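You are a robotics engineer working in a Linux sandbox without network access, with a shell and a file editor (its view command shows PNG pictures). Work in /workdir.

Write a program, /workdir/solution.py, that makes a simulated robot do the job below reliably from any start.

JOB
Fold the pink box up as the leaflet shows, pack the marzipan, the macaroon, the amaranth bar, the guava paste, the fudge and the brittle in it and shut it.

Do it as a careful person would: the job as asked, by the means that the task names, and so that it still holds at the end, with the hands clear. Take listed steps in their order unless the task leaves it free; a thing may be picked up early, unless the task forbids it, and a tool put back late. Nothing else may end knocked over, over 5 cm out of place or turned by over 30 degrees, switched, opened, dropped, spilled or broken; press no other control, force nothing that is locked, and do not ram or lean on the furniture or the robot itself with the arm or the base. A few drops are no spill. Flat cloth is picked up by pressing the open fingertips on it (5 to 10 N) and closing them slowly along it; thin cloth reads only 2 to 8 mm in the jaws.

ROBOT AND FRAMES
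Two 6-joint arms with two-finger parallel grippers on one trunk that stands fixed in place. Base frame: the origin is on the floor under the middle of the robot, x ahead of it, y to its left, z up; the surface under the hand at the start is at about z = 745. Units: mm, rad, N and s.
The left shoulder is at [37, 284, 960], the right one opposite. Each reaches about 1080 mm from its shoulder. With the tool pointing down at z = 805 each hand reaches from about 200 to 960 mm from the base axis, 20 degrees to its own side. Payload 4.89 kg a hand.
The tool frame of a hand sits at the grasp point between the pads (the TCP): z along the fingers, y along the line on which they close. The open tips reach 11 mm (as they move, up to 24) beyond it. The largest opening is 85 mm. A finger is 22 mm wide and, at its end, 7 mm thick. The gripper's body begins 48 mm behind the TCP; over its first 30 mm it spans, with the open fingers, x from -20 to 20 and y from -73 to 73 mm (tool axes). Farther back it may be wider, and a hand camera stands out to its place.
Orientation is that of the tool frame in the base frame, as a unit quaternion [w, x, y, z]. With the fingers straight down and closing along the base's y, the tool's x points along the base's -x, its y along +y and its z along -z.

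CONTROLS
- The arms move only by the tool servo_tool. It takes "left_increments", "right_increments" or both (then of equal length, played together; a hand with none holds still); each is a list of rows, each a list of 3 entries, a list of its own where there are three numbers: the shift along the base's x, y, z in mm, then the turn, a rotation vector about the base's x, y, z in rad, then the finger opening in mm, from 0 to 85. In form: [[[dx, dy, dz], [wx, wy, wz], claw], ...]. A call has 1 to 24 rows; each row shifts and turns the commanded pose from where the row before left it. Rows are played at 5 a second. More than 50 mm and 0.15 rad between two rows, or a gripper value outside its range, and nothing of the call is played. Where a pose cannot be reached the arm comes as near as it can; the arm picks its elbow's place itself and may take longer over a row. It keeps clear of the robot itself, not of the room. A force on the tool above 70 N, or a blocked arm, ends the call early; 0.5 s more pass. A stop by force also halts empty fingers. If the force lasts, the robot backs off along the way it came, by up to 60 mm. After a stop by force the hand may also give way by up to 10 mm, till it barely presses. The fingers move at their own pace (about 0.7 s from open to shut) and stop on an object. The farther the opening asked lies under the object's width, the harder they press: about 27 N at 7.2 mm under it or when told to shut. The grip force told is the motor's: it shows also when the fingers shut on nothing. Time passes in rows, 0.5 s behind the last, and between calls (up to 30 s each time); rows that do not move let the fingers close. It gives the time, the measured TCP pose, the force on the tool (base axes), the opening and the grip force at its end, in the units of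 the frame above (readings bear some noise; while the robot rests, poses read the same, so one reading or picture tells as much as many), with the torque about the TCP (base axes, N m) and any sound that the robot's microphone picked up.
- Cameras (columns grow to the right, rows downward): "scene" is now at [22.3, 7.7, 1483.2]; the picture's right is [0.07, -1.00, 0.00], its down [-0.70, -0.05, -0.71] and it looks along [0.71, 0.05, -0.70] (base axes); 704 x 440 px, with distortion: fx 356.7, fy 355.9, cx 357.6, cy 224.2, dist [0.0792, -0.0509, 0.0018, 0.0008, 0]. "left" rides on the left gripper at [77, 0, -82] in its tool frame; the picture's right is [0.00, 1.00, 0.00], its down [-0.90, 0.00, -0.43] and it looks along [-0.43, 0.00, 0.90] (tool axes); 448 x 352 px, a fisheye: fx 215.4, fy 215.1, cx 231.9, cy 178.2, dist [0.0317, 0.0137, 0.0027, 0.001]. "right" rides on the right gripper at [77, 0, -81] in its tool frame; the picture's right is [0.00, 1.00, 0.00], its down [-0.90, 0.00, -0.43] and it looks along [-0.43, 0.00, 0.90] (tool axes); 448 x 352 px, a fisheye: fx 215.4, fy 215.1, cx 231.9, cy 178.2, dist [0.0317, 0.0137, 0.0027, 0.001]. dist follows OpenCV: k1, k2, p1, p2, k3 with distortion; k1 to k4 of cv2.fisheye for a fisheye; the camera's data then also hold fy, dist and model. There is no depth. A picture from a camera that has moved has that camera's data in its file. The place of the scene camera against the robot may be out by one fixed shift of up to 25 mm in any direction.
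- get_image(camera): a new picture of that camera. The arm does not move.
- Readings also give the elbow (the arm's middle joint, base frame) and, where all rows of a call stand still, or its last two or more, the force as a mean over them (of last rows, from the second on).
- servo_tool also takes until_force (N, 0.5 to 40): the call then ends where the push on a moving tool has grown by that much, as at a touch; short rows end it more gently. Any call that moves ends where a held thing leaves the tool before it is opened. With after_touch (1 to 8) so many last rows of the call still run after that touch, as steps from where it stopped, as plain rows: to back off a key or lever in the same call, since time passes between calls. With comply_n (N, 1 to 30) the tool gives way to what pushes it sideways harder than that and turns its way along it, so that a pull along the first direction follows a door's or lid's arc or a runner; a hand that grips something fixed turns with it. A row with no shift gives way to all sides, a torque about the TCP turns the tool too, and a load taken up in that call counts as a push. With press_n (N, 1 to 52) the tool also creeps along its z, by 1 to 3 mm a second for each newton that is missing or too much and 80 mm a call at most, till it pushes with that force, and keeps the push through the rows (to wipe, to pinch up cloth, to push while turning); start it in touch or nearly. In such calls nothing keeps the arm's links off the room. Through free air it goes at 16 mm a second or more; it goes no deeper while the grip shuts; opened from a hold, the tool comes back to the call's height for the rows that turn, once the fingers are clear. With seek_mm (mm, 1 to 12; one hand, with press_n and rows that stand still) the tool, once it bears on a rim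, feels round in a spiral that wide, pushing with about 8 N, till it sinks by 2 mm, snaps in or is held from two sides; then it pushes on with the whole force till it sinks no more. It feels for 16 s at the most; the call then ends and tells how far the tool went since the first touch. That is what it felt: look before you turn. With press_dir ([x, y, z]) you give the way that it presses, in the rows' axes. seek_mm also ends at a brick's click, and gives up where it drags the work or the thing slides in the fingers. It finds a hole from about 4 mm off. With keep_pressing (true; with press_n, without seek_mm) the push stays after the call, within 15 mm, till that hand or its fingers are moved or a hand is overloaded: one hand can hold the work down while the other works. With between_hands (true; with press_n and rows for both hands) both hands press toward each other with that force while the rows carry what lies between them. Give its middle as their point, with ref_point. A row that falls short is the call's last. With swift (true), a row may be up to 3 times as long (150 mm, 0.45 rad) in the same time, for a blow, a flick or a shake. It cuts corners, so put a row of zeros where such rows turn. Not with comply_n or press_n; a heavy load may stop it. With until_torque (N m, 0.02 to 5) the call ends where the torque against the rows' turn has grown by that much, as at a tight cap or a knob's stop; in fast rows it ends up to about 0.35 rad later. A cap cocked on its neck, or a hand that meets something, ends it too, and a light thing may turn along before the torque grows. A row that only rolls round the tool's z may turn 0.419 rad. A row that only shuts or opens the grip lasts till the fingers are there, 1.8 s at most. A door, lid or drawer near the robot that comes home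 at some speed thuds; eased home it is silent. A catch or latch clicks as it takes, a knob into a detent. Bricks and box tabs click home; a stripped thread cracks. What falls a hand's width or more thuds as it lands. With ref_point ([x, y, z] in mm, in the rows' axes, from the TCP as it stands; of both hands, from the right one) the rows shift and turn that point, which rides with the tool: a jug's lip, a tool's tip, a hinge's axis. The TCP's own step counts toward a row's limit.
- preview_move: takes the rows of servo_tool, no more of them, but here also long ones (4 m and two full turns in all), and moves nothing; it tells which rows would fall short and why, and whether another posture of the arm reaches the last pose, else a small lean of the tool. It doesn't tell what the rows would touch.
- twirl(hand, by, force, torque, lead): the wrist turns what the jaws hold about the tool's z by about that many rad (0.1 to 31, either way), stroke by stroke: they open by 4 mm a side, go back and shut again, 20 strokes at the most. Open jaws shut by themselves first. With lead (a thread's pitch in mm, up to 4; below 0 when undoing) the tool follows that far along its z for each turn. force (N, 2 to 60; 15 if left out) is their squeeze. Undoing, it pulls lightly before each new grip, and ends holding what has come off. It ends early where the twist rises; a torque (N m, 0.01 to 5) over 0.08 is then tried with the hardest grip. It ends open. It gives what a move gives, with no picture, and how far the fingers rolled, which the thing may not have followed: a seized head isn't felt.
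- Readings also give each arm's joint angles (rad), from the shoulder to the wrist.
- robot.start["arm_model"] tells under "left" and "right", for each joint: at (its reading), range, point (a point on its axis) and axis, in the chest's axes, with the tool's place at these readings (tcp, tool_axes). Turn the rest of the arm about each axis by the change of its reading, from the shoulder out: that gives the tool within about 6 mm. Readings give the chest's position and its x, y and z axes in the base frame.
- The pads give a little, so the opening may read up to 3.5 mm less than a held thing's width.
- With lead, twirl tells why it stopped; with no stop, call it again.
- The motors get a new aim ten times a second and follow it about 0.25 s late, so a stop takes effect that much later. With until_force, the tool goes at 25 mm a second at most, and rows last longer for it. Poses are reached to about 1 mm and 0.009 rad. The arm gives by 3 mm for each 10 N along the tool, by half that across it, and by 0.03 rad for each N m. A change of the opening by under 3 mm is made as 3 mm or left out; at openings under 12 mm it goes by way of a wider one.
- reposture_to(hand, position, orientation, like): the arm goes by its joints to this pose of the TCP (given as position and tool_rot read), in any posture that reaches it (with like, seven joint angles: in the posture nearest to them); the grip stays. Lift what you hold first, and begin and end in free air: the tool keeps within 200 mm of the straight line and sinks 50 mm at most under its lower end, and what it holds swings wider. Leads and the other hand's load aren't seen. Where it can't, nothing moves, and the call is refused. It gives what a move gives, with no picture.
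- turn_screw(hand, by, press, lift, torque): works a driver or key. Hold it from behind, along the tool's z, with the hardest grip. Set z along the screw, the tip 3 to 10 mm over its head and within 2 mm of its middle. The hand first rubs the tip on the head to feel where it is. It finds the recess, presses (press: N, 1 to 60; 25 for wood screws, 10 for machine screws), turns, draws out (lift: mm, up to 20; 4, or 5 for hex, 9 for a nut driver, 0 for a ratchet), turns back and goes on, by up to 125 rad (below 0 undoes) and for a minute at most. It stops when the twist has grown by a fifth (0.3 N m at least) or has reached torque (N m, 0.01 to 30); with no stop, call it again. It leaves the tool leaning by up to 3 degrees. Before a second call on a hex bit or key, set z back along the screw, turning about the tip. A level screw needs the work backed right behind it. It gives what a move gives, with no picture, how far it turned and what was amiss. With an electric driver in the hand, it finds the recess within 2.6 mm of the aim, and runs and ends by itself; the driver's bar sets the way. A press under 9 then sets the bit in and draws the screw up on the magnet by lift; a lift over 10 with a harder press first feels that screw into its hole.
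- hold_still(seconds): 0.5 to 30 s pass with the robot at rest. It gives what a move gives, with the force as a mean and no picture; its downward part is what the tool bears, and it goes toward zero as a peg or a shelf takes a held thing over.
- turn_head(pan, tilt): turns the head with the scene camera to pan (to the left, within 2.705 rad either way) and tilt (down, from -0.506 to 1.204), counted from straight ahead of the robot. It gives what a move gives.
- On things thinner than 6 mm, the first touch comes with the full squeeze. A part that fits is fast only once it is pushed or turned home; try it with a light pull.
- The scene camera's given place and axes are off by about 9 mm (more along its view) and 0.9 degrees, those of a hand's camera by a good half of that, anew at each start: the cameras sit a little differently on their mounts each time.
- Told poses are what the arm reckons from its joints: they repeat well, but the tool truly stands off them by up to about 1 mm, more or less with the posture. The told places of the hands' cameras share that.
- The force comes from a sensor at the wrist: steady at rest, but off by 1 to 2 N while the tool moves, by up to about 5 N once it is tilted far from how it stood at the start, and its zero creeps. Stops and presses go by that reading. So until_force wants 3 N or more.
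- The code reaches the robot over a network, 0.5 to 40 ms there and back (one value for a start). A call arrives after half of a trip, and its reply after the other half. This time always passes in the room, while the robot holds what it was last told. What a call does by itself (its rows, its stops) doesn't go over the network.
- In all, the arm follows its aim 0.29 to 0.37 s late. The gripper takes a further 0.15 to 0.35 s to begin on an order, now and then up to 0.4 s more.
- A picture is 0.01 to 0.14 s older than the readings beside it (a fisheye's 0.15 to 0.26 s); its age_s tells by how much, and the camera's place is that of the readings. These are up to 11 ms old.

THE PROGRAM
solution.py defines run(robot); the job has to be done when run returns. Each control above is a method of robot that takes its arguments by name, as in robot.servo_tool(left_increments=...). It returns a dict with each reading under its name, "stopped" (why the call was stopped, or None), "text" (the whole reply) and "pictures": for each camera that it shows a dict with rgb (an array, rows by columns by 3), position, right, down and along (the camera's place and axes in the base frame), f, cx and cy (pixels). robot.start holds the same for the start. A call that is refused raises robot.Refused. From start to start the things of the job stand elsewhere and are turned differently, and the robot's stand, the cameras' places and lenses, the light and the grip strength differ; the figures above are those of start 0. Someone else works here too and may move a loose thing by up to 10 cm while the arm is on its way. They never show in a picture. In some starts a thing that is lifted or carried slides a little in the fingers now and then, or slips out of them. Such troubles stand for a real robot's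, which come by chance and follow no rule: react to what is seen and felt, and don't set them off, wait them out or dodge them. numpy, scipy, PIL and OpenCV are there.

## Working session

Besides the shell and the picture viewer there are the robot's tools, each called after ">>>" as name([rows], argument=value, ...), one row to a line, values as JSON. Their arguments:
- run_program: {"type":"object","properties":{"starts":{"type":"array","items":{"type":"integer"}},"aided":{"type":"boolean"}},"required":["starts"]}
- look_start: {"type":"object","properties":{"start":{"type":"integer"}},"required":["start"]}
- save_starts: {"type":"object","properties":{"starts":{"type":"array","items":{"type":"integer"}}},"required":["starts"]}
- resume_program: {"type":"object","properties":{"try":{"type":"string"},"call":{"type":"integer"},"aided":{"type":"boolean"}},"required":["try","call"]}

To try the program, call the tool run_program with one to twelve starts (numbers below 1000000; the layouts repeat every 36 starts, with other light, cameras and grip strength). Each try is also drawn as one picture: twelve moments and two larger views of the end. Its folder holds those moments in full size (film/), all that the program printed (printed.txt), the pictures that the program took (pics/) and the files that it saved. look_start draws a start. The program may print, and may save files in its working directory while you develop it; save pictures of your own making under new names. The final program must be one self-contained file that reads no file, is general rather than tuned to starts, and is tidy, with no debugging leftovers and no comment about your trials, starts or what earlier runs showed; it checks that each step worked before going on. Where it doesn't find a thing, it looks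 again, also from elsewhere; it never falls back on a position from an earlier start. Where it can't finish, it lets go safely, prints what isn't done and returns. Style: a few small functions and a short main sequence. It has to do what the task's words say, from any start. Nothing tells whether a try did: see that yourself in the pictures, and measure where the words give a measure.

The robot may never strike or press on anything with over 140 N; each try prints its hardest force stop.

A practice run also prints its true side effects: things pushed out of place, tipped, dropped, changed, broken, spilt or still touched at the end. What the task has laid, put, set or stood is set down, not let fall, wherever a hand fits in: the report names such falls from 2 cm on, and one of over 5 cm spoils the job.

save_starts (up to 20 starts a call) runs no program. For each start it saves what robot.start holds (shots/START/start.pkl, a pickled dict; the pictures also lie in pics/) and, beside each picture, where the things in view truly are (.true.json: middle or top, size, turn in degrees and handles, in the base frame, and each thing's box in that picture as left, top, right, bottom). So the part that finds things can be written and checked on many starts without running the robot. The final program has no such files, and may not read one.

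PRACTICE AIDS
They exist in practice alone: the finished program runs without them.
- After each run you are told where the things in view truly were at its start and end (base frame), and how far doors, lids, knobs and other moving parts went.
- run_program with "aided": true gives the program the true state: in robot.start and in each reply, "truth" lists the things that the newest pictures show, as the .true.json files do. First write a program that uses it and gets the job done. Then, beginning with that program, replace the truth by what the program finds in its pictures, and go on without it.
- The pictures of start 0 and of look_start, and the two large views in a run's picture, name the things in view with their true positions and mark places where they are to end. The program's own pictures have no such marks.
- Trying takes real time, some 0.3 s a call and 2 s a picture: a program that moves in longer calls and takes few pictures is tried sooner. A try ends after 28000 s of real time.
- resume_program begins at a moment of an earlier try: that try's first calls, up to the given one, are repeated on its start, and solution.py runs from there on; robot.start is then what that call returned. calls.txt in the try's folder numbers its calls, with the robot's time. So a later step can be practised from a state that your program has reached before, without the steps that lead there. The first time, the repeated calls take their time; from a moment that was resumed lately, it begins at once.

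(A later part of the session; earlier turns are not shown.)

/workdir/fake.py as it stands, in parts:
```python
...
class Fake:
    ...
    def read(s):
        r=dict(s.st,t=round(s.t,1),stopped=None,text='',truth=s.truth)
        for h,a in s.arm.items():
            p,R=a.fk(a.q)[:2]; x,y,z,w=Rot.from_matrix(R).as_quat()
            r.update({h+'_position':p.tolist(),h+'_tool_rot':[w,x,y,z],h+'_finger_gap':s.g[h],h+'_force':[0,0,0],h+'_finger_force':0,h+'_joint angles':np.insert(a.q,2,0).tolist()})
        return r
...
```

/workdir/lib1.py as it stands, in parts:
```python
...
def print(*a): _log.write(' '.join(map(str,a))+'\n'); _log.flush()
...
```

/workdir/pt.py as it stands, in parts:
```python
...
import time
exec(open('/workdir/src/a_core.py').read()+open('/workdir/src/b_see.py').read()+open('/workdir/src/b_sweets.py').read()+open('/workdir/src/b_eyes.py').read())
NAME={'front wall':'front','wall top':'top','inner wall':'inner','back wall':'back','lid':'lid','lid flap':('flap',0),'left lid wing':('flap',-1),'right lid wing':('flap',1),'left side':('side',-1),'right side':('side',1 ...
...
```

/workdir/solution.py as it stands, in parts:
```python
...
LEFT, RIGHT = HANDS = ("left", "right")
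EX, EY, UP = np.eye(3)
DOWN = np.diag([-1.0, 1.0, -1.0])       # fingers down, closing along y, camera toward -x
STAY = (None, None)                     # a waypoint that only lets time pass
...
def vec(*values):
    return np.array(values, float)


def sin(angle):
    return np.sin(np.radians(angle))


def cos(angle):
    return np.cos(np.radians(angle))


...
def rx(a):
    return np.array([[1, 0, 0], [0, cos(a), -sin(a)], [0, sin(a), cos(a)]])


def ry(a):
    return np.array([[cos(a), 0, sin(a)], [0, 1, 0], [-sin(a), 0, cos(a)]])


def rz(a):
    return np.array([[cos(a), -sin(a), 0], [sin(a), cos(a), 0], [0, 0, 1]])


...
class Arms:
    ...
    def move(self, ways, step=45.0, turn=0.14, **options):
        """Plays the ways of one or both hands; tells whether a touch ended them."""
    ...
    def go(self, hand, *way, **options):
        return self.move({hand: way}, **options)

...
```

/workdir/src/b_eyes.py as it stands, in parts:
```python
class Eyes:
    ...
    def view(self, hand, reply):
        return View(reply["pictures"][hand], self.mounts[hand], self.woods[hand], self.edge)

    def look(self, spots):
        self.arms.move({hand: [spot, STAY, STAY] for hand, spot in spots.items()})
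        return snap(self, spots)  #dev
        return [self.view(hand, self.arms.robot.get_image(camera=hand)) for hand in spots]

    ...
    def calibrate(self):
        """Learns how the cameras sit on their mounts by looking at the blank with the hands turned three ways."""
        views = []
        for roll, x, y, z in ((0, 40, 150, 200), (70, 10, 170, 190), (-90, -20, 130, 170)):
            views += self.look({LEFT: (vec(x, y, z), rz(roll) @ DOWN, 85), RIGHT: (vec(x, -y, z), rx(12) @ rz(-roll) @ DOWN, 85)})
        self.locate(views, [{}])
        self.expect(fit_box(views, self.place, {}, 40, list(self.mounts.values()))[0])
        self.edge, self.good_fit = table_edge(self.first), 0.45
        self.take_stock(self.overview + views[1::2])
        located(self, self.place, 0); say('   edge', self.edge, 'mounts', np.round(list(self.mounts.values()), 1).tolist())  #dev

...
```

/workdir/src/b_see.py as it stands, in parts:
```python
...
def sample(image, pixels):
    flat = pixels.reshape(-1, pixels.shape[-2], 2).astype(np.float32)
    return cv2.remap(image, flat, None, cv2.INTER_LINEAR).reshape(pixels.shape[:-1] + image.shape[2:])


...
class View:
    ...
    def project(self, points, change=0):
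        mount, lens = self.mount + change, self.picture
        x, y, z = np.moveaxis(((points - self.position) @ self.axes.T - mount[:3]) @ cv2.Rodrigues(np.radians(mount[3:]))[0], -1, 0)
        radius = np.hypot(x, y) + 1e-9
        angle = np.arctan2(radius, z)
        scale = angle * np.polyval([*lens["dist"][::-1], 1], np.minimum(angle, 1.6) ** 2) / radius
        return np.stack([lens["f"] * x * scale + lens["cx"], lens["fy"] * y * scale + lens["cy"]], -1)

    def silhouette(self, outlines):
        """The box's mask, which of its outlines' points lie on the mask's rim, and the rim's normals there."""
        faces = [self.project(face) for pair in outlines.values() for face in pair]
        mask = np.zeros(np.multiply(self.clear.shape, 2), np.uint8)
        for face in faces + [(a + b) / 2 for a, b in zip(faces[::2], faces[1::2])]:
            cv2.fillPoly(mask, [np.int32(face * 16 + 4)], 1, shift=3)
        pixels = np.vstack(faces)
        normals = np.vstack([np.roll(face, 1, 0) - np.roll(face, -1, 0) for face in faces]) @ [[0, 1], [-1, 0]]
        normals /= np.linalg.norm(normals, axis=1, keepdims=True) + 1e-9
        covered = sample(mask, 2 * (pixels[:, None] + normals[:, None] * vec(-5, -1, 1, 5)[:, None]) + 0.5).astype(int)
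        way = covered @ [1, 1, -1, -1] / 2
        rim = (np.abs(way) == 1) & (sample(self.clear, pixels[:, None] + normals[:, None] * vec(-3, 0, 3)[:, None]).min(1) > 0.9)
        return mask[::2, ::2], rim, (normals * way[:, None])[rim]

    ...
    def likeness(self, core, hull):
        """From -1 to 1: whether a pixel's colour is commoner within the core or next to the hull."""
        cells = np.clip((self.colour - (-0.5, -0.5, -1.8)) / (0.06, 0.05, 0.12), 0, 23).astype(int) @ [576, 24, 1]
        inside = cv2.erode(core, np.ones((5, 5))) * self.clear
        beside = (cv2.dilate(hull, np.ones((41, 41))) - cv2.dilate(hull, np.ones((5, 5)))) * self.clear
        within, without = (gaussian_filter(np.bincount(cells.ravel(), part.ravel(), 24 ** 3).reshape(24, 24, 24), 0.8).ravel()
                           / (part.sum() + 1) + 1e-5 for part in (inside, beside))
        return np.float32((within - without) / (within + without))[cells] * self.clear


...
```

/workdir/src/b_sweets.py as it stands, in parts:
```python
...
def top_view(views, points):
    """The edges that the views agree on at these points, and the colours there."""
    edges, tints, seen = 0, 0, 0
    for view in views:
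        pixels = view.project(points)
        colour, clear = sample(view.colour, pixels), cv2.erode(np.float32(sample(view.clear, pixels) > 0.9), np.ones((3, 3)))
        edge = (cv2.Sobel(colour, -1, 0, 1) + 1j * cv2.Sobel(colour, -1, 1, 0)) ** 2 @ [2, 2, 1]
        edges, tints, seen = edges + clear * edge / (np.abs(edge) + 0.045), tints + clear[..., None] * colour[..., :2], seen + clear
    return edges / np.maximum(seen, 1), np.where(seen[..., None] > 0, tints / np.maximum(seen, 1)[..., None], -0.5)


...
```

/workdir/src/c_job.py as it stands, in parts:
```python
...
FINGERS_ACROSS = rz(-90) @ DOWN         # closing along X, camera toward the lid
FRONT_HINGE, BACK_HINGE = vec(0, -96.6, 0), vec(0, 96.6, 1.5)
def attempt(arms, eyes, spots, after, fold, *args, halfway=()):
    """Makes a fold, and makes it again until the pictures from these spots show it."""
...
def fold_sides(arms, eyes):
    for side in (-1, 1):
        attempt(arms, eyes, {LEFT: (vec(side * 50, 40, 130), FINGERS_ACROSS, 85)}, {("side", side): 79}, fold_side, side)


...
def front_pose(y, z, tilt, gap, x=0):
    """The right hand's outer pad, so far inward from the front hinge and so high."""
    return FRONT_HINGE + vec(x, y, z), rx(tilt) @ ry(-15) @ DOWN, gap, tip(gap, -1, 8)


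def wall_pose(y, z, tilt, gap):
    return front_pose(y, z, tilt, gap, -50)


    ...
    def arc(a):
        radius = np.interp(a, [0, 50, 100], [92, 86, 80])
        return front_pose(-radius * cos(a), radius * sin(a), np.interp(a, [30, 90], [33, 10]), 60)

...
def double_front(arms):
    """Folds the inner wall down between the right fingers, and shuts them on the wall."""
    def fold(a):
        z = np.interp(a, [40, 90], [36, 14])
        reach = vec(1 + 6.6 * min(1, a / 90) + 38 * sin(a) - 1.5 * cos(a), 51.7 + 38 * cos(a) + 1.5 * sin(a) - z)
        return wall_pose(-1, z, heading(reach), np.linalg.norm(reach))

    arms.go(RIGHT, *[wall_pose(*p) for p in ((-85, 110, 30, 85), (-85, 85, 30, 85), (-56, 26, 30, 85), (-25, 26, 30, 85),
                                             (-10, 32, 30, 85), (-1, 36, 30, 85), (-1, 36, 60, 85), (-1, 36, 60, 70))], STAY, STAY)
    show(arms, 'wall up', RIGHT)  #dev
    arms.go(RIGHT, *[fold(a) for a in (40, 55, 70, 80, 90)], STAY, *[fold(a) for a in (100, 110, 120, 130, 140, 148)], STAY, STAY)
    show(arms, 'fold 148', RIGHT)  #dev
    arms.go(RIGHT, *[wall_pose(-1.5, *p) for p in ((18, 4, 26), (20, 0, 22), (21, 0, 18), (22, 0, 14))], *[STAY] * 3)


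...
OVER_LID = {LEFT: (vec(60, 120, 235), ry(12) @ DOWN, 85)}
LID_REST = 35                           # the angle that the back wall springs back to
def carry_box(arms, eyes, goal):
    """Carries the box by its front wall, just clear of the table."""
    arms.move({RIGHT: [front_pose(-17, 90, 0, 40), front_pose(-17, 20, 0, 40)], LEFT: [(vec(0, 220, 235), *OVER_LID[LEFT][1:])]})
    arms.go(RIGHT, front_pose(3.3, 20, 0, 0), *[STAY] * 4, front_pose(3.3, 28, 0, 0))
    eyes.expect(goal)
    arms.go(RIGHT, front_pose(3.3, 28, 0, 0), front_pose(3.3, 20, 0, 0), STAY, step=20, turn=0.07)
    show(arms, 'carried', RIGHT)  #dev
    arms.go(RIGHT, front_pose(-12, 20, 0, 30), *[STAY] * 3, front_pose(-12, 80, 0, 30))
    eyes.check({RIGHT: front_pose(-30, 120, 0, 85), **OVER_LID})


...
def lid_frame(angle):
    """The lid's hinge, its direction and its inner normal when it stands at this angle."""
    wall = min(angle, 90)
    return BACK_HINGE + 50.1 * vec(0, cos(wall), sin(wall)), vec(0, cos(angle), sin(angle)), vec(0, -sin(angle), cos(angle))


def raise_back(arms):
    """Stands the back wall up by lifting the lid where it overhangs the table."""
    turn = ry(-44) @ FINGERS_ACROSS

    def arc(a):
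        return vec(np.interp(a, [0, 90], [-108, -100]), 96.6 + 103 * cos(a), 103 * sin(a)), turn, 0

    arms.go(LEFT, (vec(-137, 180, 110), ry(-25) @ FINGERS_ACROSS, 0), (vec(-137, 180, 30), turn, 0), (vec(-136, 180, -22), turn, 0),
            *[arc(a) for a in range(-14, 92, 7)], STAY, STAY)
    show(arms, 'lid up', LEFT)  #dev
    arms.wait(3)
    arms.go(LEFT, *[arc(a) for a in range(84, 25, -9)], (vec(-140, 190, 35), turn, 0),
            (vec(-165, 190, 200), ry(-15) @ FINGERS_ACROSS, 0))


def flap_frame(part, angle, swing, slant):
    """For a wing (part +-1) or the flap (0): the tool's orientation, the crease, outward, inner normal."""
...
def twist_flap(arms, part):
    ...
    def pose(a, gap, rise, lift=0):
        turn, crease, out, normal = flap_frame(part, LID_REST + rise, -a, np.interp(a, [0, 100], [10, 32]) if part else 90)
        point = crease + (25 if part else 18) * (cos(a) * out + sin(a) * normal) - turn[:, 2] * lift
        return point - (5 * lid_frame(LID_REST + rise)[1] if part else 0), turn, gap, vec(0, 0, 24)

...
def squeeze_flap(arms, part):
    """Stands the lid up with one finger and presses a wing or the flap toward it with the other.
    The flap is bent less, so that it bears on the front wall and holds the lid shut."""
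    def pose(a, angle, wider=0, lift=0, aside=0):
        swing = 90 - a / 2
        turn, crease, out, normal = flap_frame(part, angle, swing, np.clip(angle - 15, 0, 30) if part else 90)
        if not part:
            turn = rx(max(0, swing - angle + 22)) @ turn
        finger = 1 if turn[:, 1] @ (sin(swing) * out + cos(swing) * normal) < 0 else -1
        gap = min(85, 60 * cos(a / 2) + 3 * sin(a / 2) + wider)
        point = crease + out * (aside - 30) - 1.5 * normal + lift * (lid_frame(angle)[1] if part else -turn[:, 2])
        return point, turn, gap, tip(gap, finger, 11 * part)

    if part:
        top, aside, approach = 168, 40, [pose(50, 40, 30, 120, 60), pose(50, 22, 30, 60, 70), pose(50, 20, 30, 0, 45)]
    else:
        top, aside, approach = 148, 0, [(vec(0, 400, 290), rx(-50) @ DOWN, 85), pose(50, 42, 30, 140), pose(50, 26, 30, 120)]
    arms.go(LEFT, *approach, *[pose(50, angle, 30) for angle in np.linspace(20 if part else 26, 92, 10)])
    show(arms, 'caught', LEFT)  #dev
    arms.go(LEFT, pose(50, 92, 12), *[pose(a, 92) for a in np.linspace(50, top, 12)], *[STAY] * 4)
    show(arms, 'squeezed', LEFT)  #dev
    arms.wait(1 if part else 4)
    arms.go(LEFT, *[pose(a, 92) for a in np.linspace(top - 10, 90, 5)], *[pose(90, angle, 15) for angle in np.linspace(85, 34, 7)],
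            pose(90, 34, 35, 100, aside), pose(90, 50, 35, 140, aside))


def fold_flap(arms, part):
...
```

```bash
cd /workdir; python - <<'E'
def rep(p,pairs):
    s=open(p).read()
    for a,b in pairs:
        assert s.count(a)==1,(p,a,s.count(a)); s=s.replace(a,b)
    open(p,'w').write(s)
rep('src/b_see.py',[
("""        x, y, z = np.moveaxis(((points - self.position) @ self.axes.T - mount[:3]) @ cv2.Rodrigues(np.radians(mount[3:]))[0], -1, 0)
""","""        local = ((points - self.position) @ self.axes.T - mount[:3]) @ cv2.Rodrigues(np.radians(mount[3:]))[0]
        x, y, z = np.moveaxis(local, -1, 0)
"""),
("""        rim = (np.abs(way) == 1) & (sample(self.clear, pixels[:, None] + normals[:, None] * vec(-3, 0, 3)[:, None]).min(1) > 0.9)
""","""        clear = sample(self.clear, pixels[:, None] + normals[:, None] * vec(-3, 0, 3)[:, None]).min(1)
        rim = (np.abs(way) == 1) & (clear > 0.9)
"""),
("""        within, without = (gaussian_filter(np.bincount(cells.ravel(), part.ravel(), 24 ** 3).reshape(24, 24, 24), 0.8).ravel()
                           / (part.sum() + 1) + 1e-5 for part in (inside, beside))
""","""        counts = [np.bincount(cells.ravel(), part.ravel(), 24 ** 3).reshape(24, 24, 24) for part in (inside, beside)]
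        within, without = (gaussian_filter(count, 0.8).ravel() / (count.sum() + 1) + 1e-5 for count in counts)
"""),
])
rep('src/b_sweets.py',[
("""        colour, clear = sample(view.colour, pixels), cv2.erode(np.float32(sample(view.clear, pixels) > 0.9), np.ones((3, 3)))
""","""        colour = sample(view.colour, pixels)
        clear = cv2.erode(np.float32(sample(view.clear, pixels) > 0.9), np.ones((3, 3)))
"""),
("""        edges, tints, seen = edges + clear * edge / (np.abs(edge) + 0.045), tints + clear[..., None] * colour[..., :2], seen + clear
""","""        edges += clear * edge / (np.abs(edge) + 0.045)
        tints += clear[..., None] * colour[..., :2]
        seen += clear
"""),
])
rep('src/b_eyes.py',[
("""            views += self.look({LEFT: (vec(x, y, z), rz(roll) @ DOWN, 85), RIGHT: (vec(x, -y, z), rx(12) @ rz(-roll) @ DOWN, 85)})
""","""            views += self.look({LEFT: (vec(x, y, z), rz(roll) @ DOWN, 85),
                                RIGHT: (vec(x, -y, z), rx(12) @ rz(-roll) @ DOWN, 85)})
"""),
])
rep('src/c_job.py',[
("""        attempt(arms, eyes, {LEFT: (vec(side * 50, 40, 130), FINGERS_ACROSS, 85)}, {("side", side): 79}, fold_side, side)
""","""        spots = {LEFT: (vec(side * 50, 40, 130), FINGERS_ACROSS, 85)}
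        attempt(arms, eyes, spots, {("side", side): 79}, fold_side, side)
"""),
("""    arms.go(RIGHT, *[wall_pose(*p) for p in ((-85, 110, 30, 85), (-85, 85, 30, 85), (-56, 26, 30, 85), (-25, 26, 30, 85),
                                             (-10, 32, 30, 85), (-1, 36, 30, 85), (-1, 36, 60, 85), (-1, 36, 60, 70))], STAY, STAY)
""","""    behind = (-85, 110), (-85, 85), (-56, 26), (-25, 26), (-10, 32), (-1, 36)
    arms.go(RIGHT, *[wall_pose(y, z, 30, 85) for y, z in behind],
            wall_pose(-1, 36, 60, 85), wall_pose(-1, 36, 60, 70), STAY, STAY)
"""),
("""    arms.go(RIGHT, *[fold(a) for a in (40, 55, 70, 80, 90)], STAY, *[fold(a) for a in (100, 110, 120, 130, 140, 148)], STAY, STAY)
""","""    arms.go(RIGHT, *map(fold, (40, 55, 70, 80, 90)), STAY, *map(fold, (100, 110, 120, 130, 140, 148)), STAY, STAY)
"""),
("""    arms.move({RIGHT: [front_pose(-17, 90, 0, 40), front_pose(-17, 20, 0, 40)], LEFT: [(vec(0, 220, 235), *OVER_LID[LEFT][1:])]})
""","""    arms.move({RIGHT: [front_pose(-17, 90, 0, 40), front_pose(-17, 20, 0, 40)],
               LEFT: [(vec(0, 220, 235), *OVER_LID[LEFT][1:])]})
"""),
("""    return BACK_HINGE + 50.1 * vec(0, cos(wall), sin(wall)), vec(0, cos(angle), sin(angle)), vec(0, -sin(angle), cos(angle))
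""","""    return BACK_HINGE + 50.1 * rx(wall) @ EY, rx(angle) @ EY, rx(angle) @ UP
"""),
("""    wall = min(angle, 90)
    return BACK_HINGE + 50.1 * rx(wall) @ EY""","""    return BACK_HINGE + 50.1 * rx(min(angle, 90)) @ EY"""),
("""    arms.go(LEFT, (vec(-137, 180, 110), ry(-25) @ FINGERS_ACROSS, 0), (vec(-137, 180, 30), turn, 0), (vec(-136, 180, -22), turn, 0),
            *[arc(a) for a in range(-14, 92, 7)], STAY, STAY)
""","""    arms.go(LEFT, (vec(-137, 180, 110), ry(-25) @ FINGERS_ACROSS, 0), (vec(-137, 180, 30), turn, 0),
            (vec(-136, 180, -22), turn, 0), *[arc(a) for a in range(-14, 92, 7)], STAY, STAY)
"""),
("""        turn, crease, out, normal = flap_frame(part, LID_REST + rise, -a, np.interp(a, [0, 100], [10, 32]) if part else 90)
""","""        slant = np.interp(a, [0, 100], [10, 32]) if part else 90
        turn, crease, out, normal = flap_frame(part, LID_REST + rise, -a, slant)
"""),
("""        top, aside, approach = 168, 40, [pose(50, 40, 30, 120, 60), pose(50, 22, 30, 60, 70), pose(50, 20, 30, 0, 45)]
    else:
        top, aside, approach = 148, 0, [(vec(0, 400, 290), rx(-50) @ DOWN, 85), pose(50, 42, 30, 140), pose(50, 26, 30, 120)]
""","""        approach = pose(50, 40, 30, 120, 60), pose(50, 22, 30, 60, 70), pose(50, 20, 30, 0, 45)
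    else:
        approach = (vec(0, 400, 290), rx(-50) @ DOWN, 85), pose(50, 42, 30, 140), pose(50, 26, 30, 120)
    top, aside = (168, 40) if part else (148, 0)
"""),
("""    arms.go(LEFT, *[pose(a, 92) for a in np.linspace(top - 10, 90, 5)], *[pose(90, angle, 15) for angle in np.linspace(85, 34, 7)],
            pose(90, 34, 35, 100, aside), pose(90, 50, 35, 140, aside))
""","""    arms.go(LEFT, *[pose(a, 92) for a in np.linspace(top - 10, 90, 5)],
            *[pose(90, angle, 15) for angle in np.linspace(85, 34, 7)],
            pose(90, 34, 35, 100, aside), pose(90, 50, 35, 140, aside))
"""),
])
E
./mk final; awk 'length>120{print FILENAME":"FNR": "$0}' solution.py; python -c "
import solution as S, numpy as np
print(S.lid_frame(35), S.lid_frame(120))"; sed -n 284,302p src/c_job.py
```

```text
(array([  0.        , 137.63951742,  30.23617946]), array([0.        , 0.81915204, 0.57357644]), array([ 0.        , -0.57357644,  0.81915204])) (array([ 0. , 96.6, 51.6]), array([ 0.       , -0.5      ,  0.8660254]), array([ 0.       , -0.8660254, -0.5      ]))
        show(arms, 'opened')  #dev
        arms.let_go(LEFT)
        if arms.clicks > clicks:
            break
    arms.go(RIGHT, wall_pose(-17, 22, 0, 40), *[STAY] * 3, wall_pose(-17, 70, 0, 40))
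    arms.go(LEFT, (vec(50, 20, 120), turn))


def shut_front(arms):
    if LEFT not in arms.pressing:
        grip_near_side(arms)
        arms.bear_down(LEFT, 18)
    double_front(arms)
    lock_front(arms)


def fold_front(arms, eyes):
    locked = {"front": 89, "top": 90, "inner": 88, ("side", -1): 89, ("side", 1): 89}
    attempt(arms, eyes, {RIGHT: front_pose(-110, 125, 0, 60)}, {"front": 39, ("side", -1): 90}, raise_front)
```

>>> run_program(starts=[300,303,306,309,312,315,318,321,324,327,330,333])

```text
start 300: the program ran to its end; ended at 618 s after 331 calls; force stops 0; side effects: none; picture: runs/039_start300/film.png
truly, at the start (base frame, mm): pink box middle [744.0, 268.0, 746.0], turned -31.0 degrees; marzipan middle [740.0, -75.0, 762.0], turned -83.0 degrees; pink box inside top [745.0, 270.0, 748.0], turned -31.0 degrees; macaroon middle [668.0, -79.0, 764.0], turned -90.0 degrees; amaranth bar middle [744.0, -153.0, 763.0], turned -81.0 degrees; guava paste middle [673.0, -157.0, 763.0], turned -83.0 degrees; fudge middle [749.0, -231.0, 763.0], turned -90.0 degrees; brittle middle [677.0, -235.0, 762.0], turned -81.0 degrees; pink box left side middle [644.0, 329.0, 746.0], turned to -0.0 degrees (shut 90.0, open 0.0); pink box left back ear middle [707.0, 432.0, 746.0], turned to 0.0 degrees (shut 90.0, open 0.0); pink box back wall middle [807.0, 372.0, 746.0], turned to -0.0 degrees (shut 90.0, open 0.0); sweets board middle [708.0, -155.0, 749.0], turned -177.0 degrees; pink box left front ear middle [581.0, 224.0, 746.0], turned to -0.0 degrees (shut 90.0, open 0.0); pink box front wall middle [681.0, 164.0, 746.0], turned to -0.0 degrees (shut 90.0, open 0.0); pink box left lid wing middle [778.0, 530.0, 746.0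], turned to 0.0 degrees (shut 90.0, open 0.0); pink box right side middle [844.0, 208.0, 746.0], turned to 0.0 degrees (shut 90.0, open 0.0)
truly, at the end (base frame, mm): pink box middle [707.0, 176.0, 746.0], turned 16.0 degrees; pink box wall top middle [733.0, 86.0, 796.0], turned to 91.4 degrees (shut 90.0, open 0.0); pink box front wall middle [734.0, 82.0, 772.0], turned to 89.4 degrees (shut 90.0, open 0.0); pink box lid flap middle [730.0, 94.0, 780.0], turned to 88.1 degrees (shut 90.0, open 0.0); pink box inner wall middle [732.0, 89.0, 772.0], turned to 87.8 degrees (shut 90.0, open 0.0); sweets board middle [708.0, -155.0, 749.0], turned -177.0 degrees; pink box lid middle [705.0, 183.0, 798.0], turned to 91.3 degrees (shut 90.0, open 0.0); pink box left lid wing middle [624.0, 156.0, 779.0], turned to 92.8 degrees (shut 90.0, open 0.0); pink box left side middle [619.0, 151.0, 772.0], turned to 89.4 degrees (shut 90.0, open 0.0); pink box right side middle [796.0, 201.0, 772.0], turned to 89.4 degrees (shut 90.0, open 0.0); pink box back wall middle [681.0, 270.0, 772.0], turned to 87.4 degrees (shut 90.0, open 0.0); teal t-shirt middle [976.0, -312.0, 781.0], its own corners (two of the hem, then the upper outer ends) [[981.0, -391.0, 750.0], [972.0, -319.0, 750.0], [1074.0, -263.0, 750.0], [899.0, -367.0, 750.0]], the middle of its top edge [999.0, -228.0, 754.0], 21% lying open; washing tray middle [985.0, -315.0, 775.0], turned 0.0 degrees
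truly, parts that move: pink box left side turns from 90 (shut) to 0 (open) degrees: -0 at the start, -0 to 139.9 on the way, 89.4 at the end; pink box left back ear turns from 90 (shut) to 0 (open) degrees: 0 at the start, -11.1 to 163 on the way, 87.4 at the end; pink box back wall turns from 90 (shut) to 0 (open) degrees: -0 at the start, -0.4 to 87.4 on the way, 87.4 at the end; pink box left front ear turns from 90 (shut) to 0 (open) degrees: -0 at the start, -11.1 to 160.6 on the way, 89.6 at the end; pink box front wall turns from 90 (shut) to 0 (open) degrees: -0 at the start, -0 to 91.6 on the way, 89.4 at the end; pink box left lid wing turns from 90 (shut) to 0 (open) degrees: 0 at the start, -0.1 to 166.4 on the way, 92.8 at the end; pink box right side turns from 90 (shut) to 0 (open) degrees: 0 at the start, 0 to 137.1 on the way, 89.4 at the end; pink box wall top turns from 90 (shut) to 0 (open) degrees: -0 at the start, -0.1 to 94.2 on the way, 91.4 at the end
The box is folded, packed and shut.

start 303: the program ran to its end; ended at 591 s after 316 calls; force stops 0; side effects: none; picture: runs/039_start303/film.png
truly, at the start (base frame, mm): pink box middle [778.0, 322.0, 746.0], turned -18.0 degrees; marzipan middle [713.0, -18.0, 762.0], turned -66.0 degrees; pink box inside top [778.0, 324.0, 748.0], turned -18.0 degrees; macaroon middle [646.0, -42.0, 764.0], turned -73.0 degrees; amaranth bar middle [740.0, -91.0, 763.0], turned -64.0 degrees; guava paste middle [672.0, -116.0, 763.0], turned -66.0 degrees; fudge middle [766.0, -165.0, 763.0], turned -73.0 degrees; brittle middle [699.0, -189.0, 762.0], turned -64.0 degrees; pink box left front ear middle [629.0, 242.0, 746.0], turned to -0.0 degrees (shut 90.0, open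 0.0); pink box left side middle [667.0, 359.0, 746.0], turned to 0.0 degrees (shut 90.0, open 0.0); sweets board middle [706.0, -103.0, 749.0], turned -160.0 degrees; pink box front wall middle [740.0, 206.0, 746.0], turned to -0.0 degrees (shut 90.0, open 0.0); pink box wall top middle [731.0, 179.0, 746.0], turned to -0.0 degrees (shut 90.0, open 0.0); pink box inner wall middle [722.0, 153.0, 746.0], turned to 0.0 degrees (shut 90.0, open 0.0); pink box left back ear middle [705.0, 474.0, 746.0], turned to 0.0 degrees (shut 90.0, open 0.0); pink box back wall middle [816.0, 438.0, 746.0], turned to -0.0 degrees (shut 90.0, open 0.0)
truly, at the end (base frame, mm): pink box middle [706.0, 185.0, 746.0], turned 17.0 degrees; pink box wall top middle [734.0, 95.0, 796.0], turned to 92.9 degrees (shut 90.0, open 0.0); pink box front wall middle [735.0, 92.0, 772.0], turned to 89.4 degrees (shut 90.0, open 0.0); pink box lid flap middle [731.0, 103.0, 778.0], turned to 87.7 degrees (shut 90.0, open 0.0); pink box inner wall middle [732.0, 99.0, 772.0], turned to 86.3 degrees (shut 90.0, open 0.0); sweets board middle [706.0, -103.0, 749.0], turned -160.0 degrees; pink box lid middle [704.0, 191.0, 798.0], turned to 91.8 degrees (shut 90.0, open 0.0); pink box left lid wing middle [623.0, 163.0, 778.0], turned to 94.6 degrees (shut 90.0, open 0.0); pink box left side middle [619.0, 158.0, 772.0], turned to 90.3 degrees (shut 90.0, open 0.0); pink box right side middle [794.0, 211.0, 772.0], turned to 89.5 degrees (shut 90.0, open 0.0); pink box back wall middle [678.0, 278.0, 772.0], turned to 87.4 degrees (shut 90.0, open 0.0); teal t-shirt middle [976.0, -262.0, 781.0], its own corners (two of the hem, then the upper outer ends) [[981.0, -341.0, 750.0], [972.0, -269.0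, 750.0], [1074.0, -213.0, 750.0], [899.0, -317.0, 750.0]], the middle of its top edge [999.0, -178.0, 754.0], 21% lying open; washing tray middle [985.0, -265.0, 775.0], turned 0.0 degrees
truly, parts that move: pink box left front ear turns from 90 (shut) to 0 (open) degrees: -0 at the start, -6 to 161.3 on the way, 89.6 at the end; pink box left side turns from 90 (shut) to 0 (open) degrees: 0 at the start, 0 to 137.5 on the way, 90.3 at the end; pink box front wall turns from 90 (shut) to 0 (open) degrees: -0 at the start, -0 to 91.6 on the way, 89.4 at the end; pink box wall top turns from 90 (shut) to 0 (open) degrees: -0 at the start, -0.1 to 94.5 on the way, 92.9 at the end; pink box inner wall turns from 90 (shut) to 0 (open) degrees: 0 at the start, 0 to 109 on the way, 86.3 at the end; pink box left back ear turns from 90 (shut) to 0 (open) degrees: 0 at the start, -6 to 162.3 on the way, 86 at the end; pink box back wall turns from 90 (shut) to 0 (open) degrees: -0 at the start, -0.4 to 87.4 on the way, 87.4 at the end; pink box right front ear turns from 90 (shut) to 0 (open) degrees: -0 at the start, -6.8 to 161.7 on the way, 89.6 at the end
The box is folded, packed and shut.

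start 306: the program ran to its end; ended at 560 s after 326 calls; force stops 0; side effects: none; picture: runs/039_start306/film.png
truly, at the start (base frame, mm): pink box middle [755.0, 228.0, 746.0], turned 5.0 degrees; marzipan middle [940.0, -172.0, 762.0], turned -178.0 degrees; pink box inside top [755.0, 230.0, 748.0], turned 5.0 degrees; macaroon middle [943.0, -101.0, 764.0], turned 175.0 degrees; amaranth bar middle [862.0, -170.0, 763.0], turned -176.0 degrees; guava paste middle [865.0, -98.0, 763.0], turned -178.0 degrees; fudge middle [784.0, -167.0, 763.0], turned 175.0 degrees; brittle middle [787.0, -95.0, 762.0], turned -176.0 degrees; pink box left side middle [639.0, 218.0, 746.0], turned to 0.0 degrees (shut 90.0, open 0.0); pink box left back ear middle [629.0, 339.0, 746.0], turned to 0.0 degrees (shut 90.0, open 0.0); pink box left front ear middle [649.0, 96.0, 746.0], turned to -0.0 degrees (shut 90.0, open 0.0); pink box back wall middle [745.0, 349.0, 746.0], turned to -0.0 degrees (shut 90.0, open 0.0); pink box front wall middle [765.0, 107.0, 746.0], turned to -0.0 degrees (shut 90.0, open 0.0); pink box left lid wing middle [628.0, 460.0, 746.0], turned to 0.0 degrees (shut 90.0, open 0.0); pink box wall top middle [768.0, 78.0, 746.0], turned to -0.0 degrees (shut 90.0, open 0.0); pink box inner wall middle [770.0, 51.0, 746.0], turned to 0.0 degrees (shut 90.0, open 0.0)
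truly, at the end (base frame, mm): pink box middle [706.0, 170.0, 746.0], turned 18.0 degrees; marzipan middle [762.0, 136.0, 756.0], turned 151.0 degrees; pink box inside top [706.0, 171.0, 748.0], turned 18.0 degrees; macaroon middle [688.0, 116.0, 758.0], turned 171.0 degrees; amaranth bar middle [744.0, 187.0, 757.0], turned -162.0 degrees; guava paste middle [671.0, 164.0, 757.0], turned -163.0 degrees; fudge middle [784.0, -167.0, 763.0], turned 175.0 degrees; brittle middle [787.0, -95.0, 762.0], turned -176.0 degrees; pink box lid flap middle [616.0, 446.0, 881.0], turned to 84.0 degrees (shut 90.0, open 0.0); pink box wall top middle [735.0, 81.0, 796.0], turned to 92.5 degrees (shut 90.0, open 0.0); pink box left side middle [619.0, 141.0, 772.0], turned to 89.8 degrees (shut 90.0, open 0.0); pink box inner wall middle [734.0, 84.0, 772.0], turned to 86.7 degrees (shut 90.0, open 0.0); pink box front wall middle [736.0, 77.0, 772.0], turned to 89.4 degrees (shut 90.0, open 0.0); pink box lid middle [638.0, 378.0, 817.0], turned to -0.7 degrees (shut 90.0, open 0.0); pink box left lid wing middle [559.0, 345.0, 836.0], turned to 93.4 degrees (shut 90.0, open 0.0); pink box right lid wing middle [721.0, 398.0, 835.0], turned to 95.1 degrees (shut 90.0, open 0.0)
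truly, parts that move: pink box left side turns from 90 (shut) to 0 (open) degrees: 0 at the start, 0 to 137.7 on the way, 89.8 at the end; pink box left back ear turns from 90 (shut) to 0 (open) degrees: 0 at the start, -6.4 to 163.2 on the way, 84.7 at the end; pink box left front ear turns from 90 (shut) to 0 (open) degrees: -0 at the start, -6.5 to 158.3 on the way, 89.6 at the end; pink box back wall turns from 90 (shut) to 0 (open) degrees: -0 at the start, -0.2 to 30.2 on the way, 30.2 at the end; pink box front wall turns from 90 (shut) to 0 (open) degrees: -0 at the start, -0 to 91.5 on the way, 89.4 at the end; pink box left lid wing turns from 90 (shut) to 0 (open) degrees: 0 at the start, 0 to 163.5 on the way, 93.4 at the end; pink box wall top turns from 90 (shut) to 0 (open) degrees: -0 at the start, -0.1 to 94.5 on the way, 92.5 at the end; pink box inner wall turns from 90 (shut) to 0 (open) degrees: 0 at the start, 0 to 109.5 on the way, 86.7 at the end
Not done (the fudge is not to be seen): packing the sweets, shutting the lid

start 309: the program ran to its end; ended at 568 s after 307 calls; force stops 0; side effects: none; picture: runs/039_start309/film.png
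truly, at the start (base frame, mm): pink box middle [859.0, 337.0, 746.0], turned 1.0 degrees; marzipan middle [757.0, -142.0, 762.0], turned 101.0 degrees; pink box inside top [859.0, 339.0, 748.0], turned 1.0 degrees; macaroon middle [828.0, -133.0, 764.0], turned 94.0 degrees; amaranth bar middle [747.0, -65.0, 763.0], turned 103.0 degrees; guava paste middle [818.0, -56.0, 763.0], turned 101.0 degrees; fudge middle [737.0, 13.0, 763.0], turned 94.0 degrees; brittle middle [809.0, 22.0, 762.0], turned 103.0 degrees; pink box left back ear middle [740.0, 455.0, 746.0], turned to 0.0 degrees (shut 90.0, open 0.0); pink box left side middle [742.0, 334.0, 746.0], turned to 0.0 degrees (shut 90.0, open 0.0); pink box left lid wing middle [747.0, 576.0, 746.0], turned to 0.0 degrees (shut 90.0, open 0.0); pink box back wall middle [856.0, 459.0, 746.0], turned to -0.0 degrees (shut 90.0, open 0.0); pink box left front ear middle [745.0, 212.0, 746.0], turned to -0.0 degrees (shut 90.0, open 0.0); sweets board middle [783.0, -60.0, 749.0], turned 7.0 degrees; pink box lid middle [853.0, 575.0, 746.0], turned to 0.0 degrees (shut 90.0, open 0.0); pink box front wall middle [862.0, 215.0, 746.0], turned to -0.0 degrees (shut 90.0, open 0.0)
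truly, at the end (base frame, mm): pink box middle [753.0, 219.0, 746.0], turned 23.0 degrees; pink box wall top middle [790.0, 133.0, 796.0], turned to 94.8 degrees (shut 90.0, open 0.0); pink box lid flap middle [786.0, 141.0, 781.0], turned to 88.3 degrees (shut 90.0, open 0.0); pink box front wall middle [791.0, 130.0, 772.0], turned to 89.5 degrees (shut 90.0, open 0.0); pink box inner wall middle [788.0, 136.0, 771.0], turned to 84.4 degrees (shut 90.0, open 0.0); sweets board middle [783.0, -60.0, 749.0], turned 7.0 degrees; pink box lid middle [750.0, 226.0, 799.0], turned to 91.0 degrees (shut 90.0, open 0.0); pink box left lid wing middle [672.0, 188.0, 780.0], turned to 92.6 degrees (shut 90.0, open 0.0); pink box left side middle [669.0, 183.0, 772.0], turned to 89.8 degrees (shut 90.0, open 0.0); pink box right side middle [837.0, 255.0, 772.0], turned to 89.8 degrees (shut 90.0, open 0.0); pink box back wall middle [714.0, 309.0, 772.0], turned to 87.4 degrees (shut 90.0, open 0.0); teal t-shirt middle [1026.0, -262.0, 781.0], its own corners (two of the hem, then the upper outer ends) [[1031.0, -341.0, 750.0], [1022.0, -269.0, 750.0], [1124.0, -213.0, 750.0], [949.0, -317.0, 750.0]], the middle of its top edge [1049.0, -178.0, 754.0], 21% lying open; washing tray middle [1035.0, -265.0, 775.0], turned 0.0 degrees
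truly, parts that move: pink box left back ear turns from 90 (shut) to 0 (open) degrees: 0 at the start, -6.9 to 161.9 on the way, 85.4 at the end; pink box left side turns from 90 (shut) to 0 (open) degrees: 0 at the start, 0 to 137.9 on the way, 89.8 at the end; pink box left lid wing turns from 90 (shut) to 0 (open) degrees: 0 at the start, 0 to 167.7 on the way, 92.6 at the end; pink box back wall turns from 90 (shut) to 0 (open) degrees: -0 at the start, -0.3 to 87.4 on the way, 87.4 at the end; pink box left front ear turns from 90 (shut) to 0 (open) degrees: -0 at the start, -7 to 160.1 on the way, 89.6 at the end; pink box lid turns from 90 (shut) to 0 (open) degrees: 0 at the start, -0.7 to 91.7 on the way, 91 at the end; pink box front wall turns from 90 (shut) to 0 (open) degrees: -0 at the start, -0 to 91.5 on the way, 89.5 at the end; pink box wall top turns from 90 (shut) to 0 (open) degrees: -0 at the start, -0.1 to 97.6 on the way, 94.8 at the end
The box is folded, packed and shut.

start 312: the program ran to its end; ended at 550 s after 308 calls; force stops 0; side effects: none; picture: runs/039_start312/film.png
truly, at the start (base frame, mm): pink box middle [783.0, 212.0, 746.0], turned -10.0 degrees; marzipan middle [947.0, -134.0, 762.0], turned -164.0 degrees; pink box inside top [784.0, 214.0, 748.0], turned -10.0 degrees; macaroon middle [931.0, -64.0, 764.0], turned -171.0 degrees; amaranth bar middle [871.0, -151.0, 763.0], turned -162.0 degrees; guava paste middle [855.0, -81.0, 763.0], turned -164.0 degrees; fudge middle [795.0, -168.0, 763.0], turned -171.0 degrees; brittle middle [779.0, -98.0, 762.0], turned -162.0 degrees; pink box left side middle [668.0, 232.0, 746.0], turned to 0.0 degrees (shut 90.0, open 0.0); pink box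 left back ear middle [690.0, 352.0, 746.0], turned to 0.0 degrees (shut 90.0, open 0.0); pink box left front ear middle [647.0, 112.0, 746.0], turned to -0.0 degrees (shut 90.0, open 0.0); pink box left lid wing middle [720.0, 468.0, 746.0], turned to 0.0 degrees (shut 90.0, open 0.0); pink box back wall middle [804.0, 332.0, 746.0], turned to -0.0 degrees (shut 90.0, open 0.0); pink box front wall middle [762.0, 92.0, 746.0], turned to -0.0 degrees (shut 90.0, open 0.0); pink box wall top middle [757.0, 64.0, 746.0], turned to -0.0 degrees (shut 90.0, open 0.0); pink box lid middle [825.0, 447.0, 746.0], turned to 0.0 degrees (shut 90.0, open 0.0)
truly, at the end (base frame, mm): pink box middle [710.0, 178.0, 746.0], turned 17.0 degrees; pink box wall top middle [737.0, 89.0, 796.0], turned to 93.4 degrees (shut 90.0, open 0.0); pink box front wall middle [738.0, 86.0, 772.0], turned to 89.4 degrees (shut 90.0, open 0.0); pink box lid flap middle [734.0, 97.0, 778.0], turned to 87.8 degrees (shut 90.0, open 0.0); pink box inner wall middle [736.0, 92.0, 771.0], turned to 85.8 degrees (shut 90.0, open 0.0); sweets board middle [863.0, -116.0, 749.0], turned 103.0 degrees; pink box lid middle [708.0, 185.0, 798.0], turned to 91.8 degrees (shut 90.0, open 0.0); pink box left lid wing middle [627.0, 157.0, 778.0], turned to 93.6 degrees (shut 90.0, open 0.0); pink box left side middle [622.0, 152.0, 772.0], turned to 89.8 degrees (shut 90.0, open 0.0); pink box right side middle [798.0, 205.0, 772.0], turned to 89.6 degrees (shut 90.0, open 0.0); pink box back wall middle [682.0, 272.0, 772.0], turned to 87.4 degrees (shut 90.0, open 0.0); teal t-shirt middle [976.0, -362.0, 781.0], its own corners (two of the hem, then the upper outer ends) [[981.0, -441.0, 750.0], [972.0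, -369.0, 750.0], [1074.0, -313.0, 750.0], [899.0, -417.0, 750.0]], the middle of its top edge [999.0, -278.0, 754.0], 21% lying open
truly, parts that move: pink box left side turns from 90 (shut) to 0 (open) degrees: 0 at the start, 0 to 137.7 on the way, 89.8 at the end; pink box left back ear turns from 90 (shut) to 0 (open) degrees: 0 at the start, -6.5 to 162.2 on the way, 85.6 at the end; pink box left front ear turns from 90 (shut) to 0 (open) degrees: -0 at the start, -6.5 to 159.8 on the way, 89.6 at the end; pink box left lid wing turns from 90 (shut) to 0 (open) degrees: 0 at the start, 0 to 165.6 on the way, 93.6 at the end; pink box back wall turns from 90 (shut) to 0 (open) degrees: -0 at the start, -0.1 to 87.4 on the way, 87.4 at the end; pink box front wall turns from 90 (shut) to 0 (open) degrees: -0 at the start, -0 to 91.5 on the way, 89.4 at the end; pink box wall top turns from 90 (shut) to 0 (open) degrees: -0 at the start, -0.2 to 94.2 on the way, 93.4 at the end; pink box lid turns from 90 (shut) to 0 (open) degrees: 0 at the start, -0.7 to 91.8 on the way, 91.8 at the end
The box is folded, packed and shut.

start 315: the program ran to its end; ended at 665 s after 378 calls; force stops 0; side effects: none; picture: runs/039_start315/film.png
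truly, at the start (base frame, mm): pink box middle [810.0, 300.0, 746.0], turned 21.0 degrees; marzipan middle [875.0, -138.0, 762.0], turned 172.0 degrees; pink box inside top [810.0, 302.0, 748.0], turned 21.0 degrees; macaroon middle [890.0, -68.0, 764.0], turned 165.0 degrees; amaranth bar middle [799.0, -122.0, 763.0], turned 174.0 degrees; guava paste middle [814.0, -52.0, 763.0], turned 172.0 degrees; fudge middle [723.0, -106.0, 763.0], turned 165.0 degrees; brittle middle [738.0, -35.0, 762.0], turned 174.0 degrees; pink box left back ear middle [658.0, 370.0, 746.0], turned to 0.0 degrees (shut 90.0, open 0.0); pink box left side middle [702.0, 258.0, 746.0], turned to 0.0 degrees (shut 90.0, open 0.0); pink box back wall middle [766.0, 414.0, 746.0], turned to -0.0 degrees (shut 90.0, open 0.0); pink box left lid wing middle [623.0, 486.0, 746.0], turned to 0.0 degrees (shut 90.0, open 0.0); pink box left front ear middle [747.0, 144.0, 746.0], turned to -0.0 degrees (shut 90.0, open 0.0); pink box lid middle [723.0, 522.0, 746.0], turned to -0.0 degrees (shut 90.0, open 0.0); pink box front wall middle [855.0, 187.0, 746.0], turned to -0.0 degrees (shut 90.0, open 0.0); pink box wall top middle [865.0, 161.0, 746.0], turned to -0.0 degrees (shut 90.0, open 0.0)
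truly, at the end (base frame, mm): pink box middle [755.0, 175.0, 746.0], turned 23.0 degrees; pink box inside top [754.0, 177.0, 748.0], turned 23.0 degrees; pink box wall top middle [791.0, 89.0, 797.0], turned to 82.2 degrees (shut 90.0, open 0.0); pink box front wall middle [793.0, 86.0, 772.0], turned to 89.5 degrees (shut 90.0, open 0.0); sweets board middle [806.0, -87.0, 749.0], turned 78.0 degrees; pink box inner wall middle [790.0, 92.0, 773.0], turned to 96.9 degrees (shut 90.0, open 0.0); pink box lid middle [753.0, 179.0, 793.0], turned to 91.7 degrees (shut 90.0, open 0.0); pink box left lid wing middle [675.0, 143.0, 773.0], turned to 93.0 degrees (shut 90.0, open 0.0); pink box left side middle [670.0, 139.0, 772.0], turned to 89.4 degrees (shut 90.0, open 0.0); pink box right side middle [839.0, 211.0, 772.0], turned to 89.4 degrees (shut 90.0, open 0.0); pink box back wall middle [717.0, 264.0, 772.0], turned to 90.3 degrees (shut 90.0, open 0.0); teal t-shirt middle [1026.0, -312.0, 781.0], its own corners (two of the hem, then the upper outer ends) [[1031.0, -391.0, 750.0], [1022.0, -319.0, 750.0], [1124.0, -263.0, 750.0], [949.0, -367.0, 750.0]], the middle of its top edge [1049.0, -228.0, 754.0], 21% lying open; washing tray middle [1035.0, -315.0, 775.0], turned 0.0 degrees; box leaflet middle [1175.0, 184.0, 878.0], turned -81.0 degrees
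truly, parts that move: pink box left back ear turns from 90 (shut) to 0 (open) degrees: 0 at the start, -9.4 to 161.4 on the way, 86.7 at the end; pink box left side turns from 90 (shut) to 0 (open) degrees: 0 at the start, -0.1 to 139.1 on the way, 89.4 at the end; pink box back wall turns from 90 (shut) to 0 (open) degrees: -0 at the start, -1.2 to 90.3 on the way, 90.3 at the end; pink box left lid wing turns from 90 (shut) to 0 (open) degrees: 0 at the start, 0 to 163.8 on the way, 93 at the end; pink box left front ear turns from 90 (shut) to 0 (open) degrees: -0 at the start, -9.4 to 158.3 on the way, 89.6 at the end; pink box lid turns from 90 (shut) to 0 (open) degrees: -0 at the start, -0.7 to 91.7 on the way, 91.7 at the end; pink box front wall turns from 90 (shut) to 0 (open) degrees: -0 at the start, -0.2 to 91.3 on the way, 89.5 at the end; pink box wall top turns from 90 (shut) to 0 (open) degrees: -0 at the start, -0.2 to 97.3 on the way, 82.2 at the end
The box is folded, packed and shut.

start 318: the program ran to its end; ended at 609 s after 327 calls; force stops 0; side effects: none; picture: runs/039_start318/film.png
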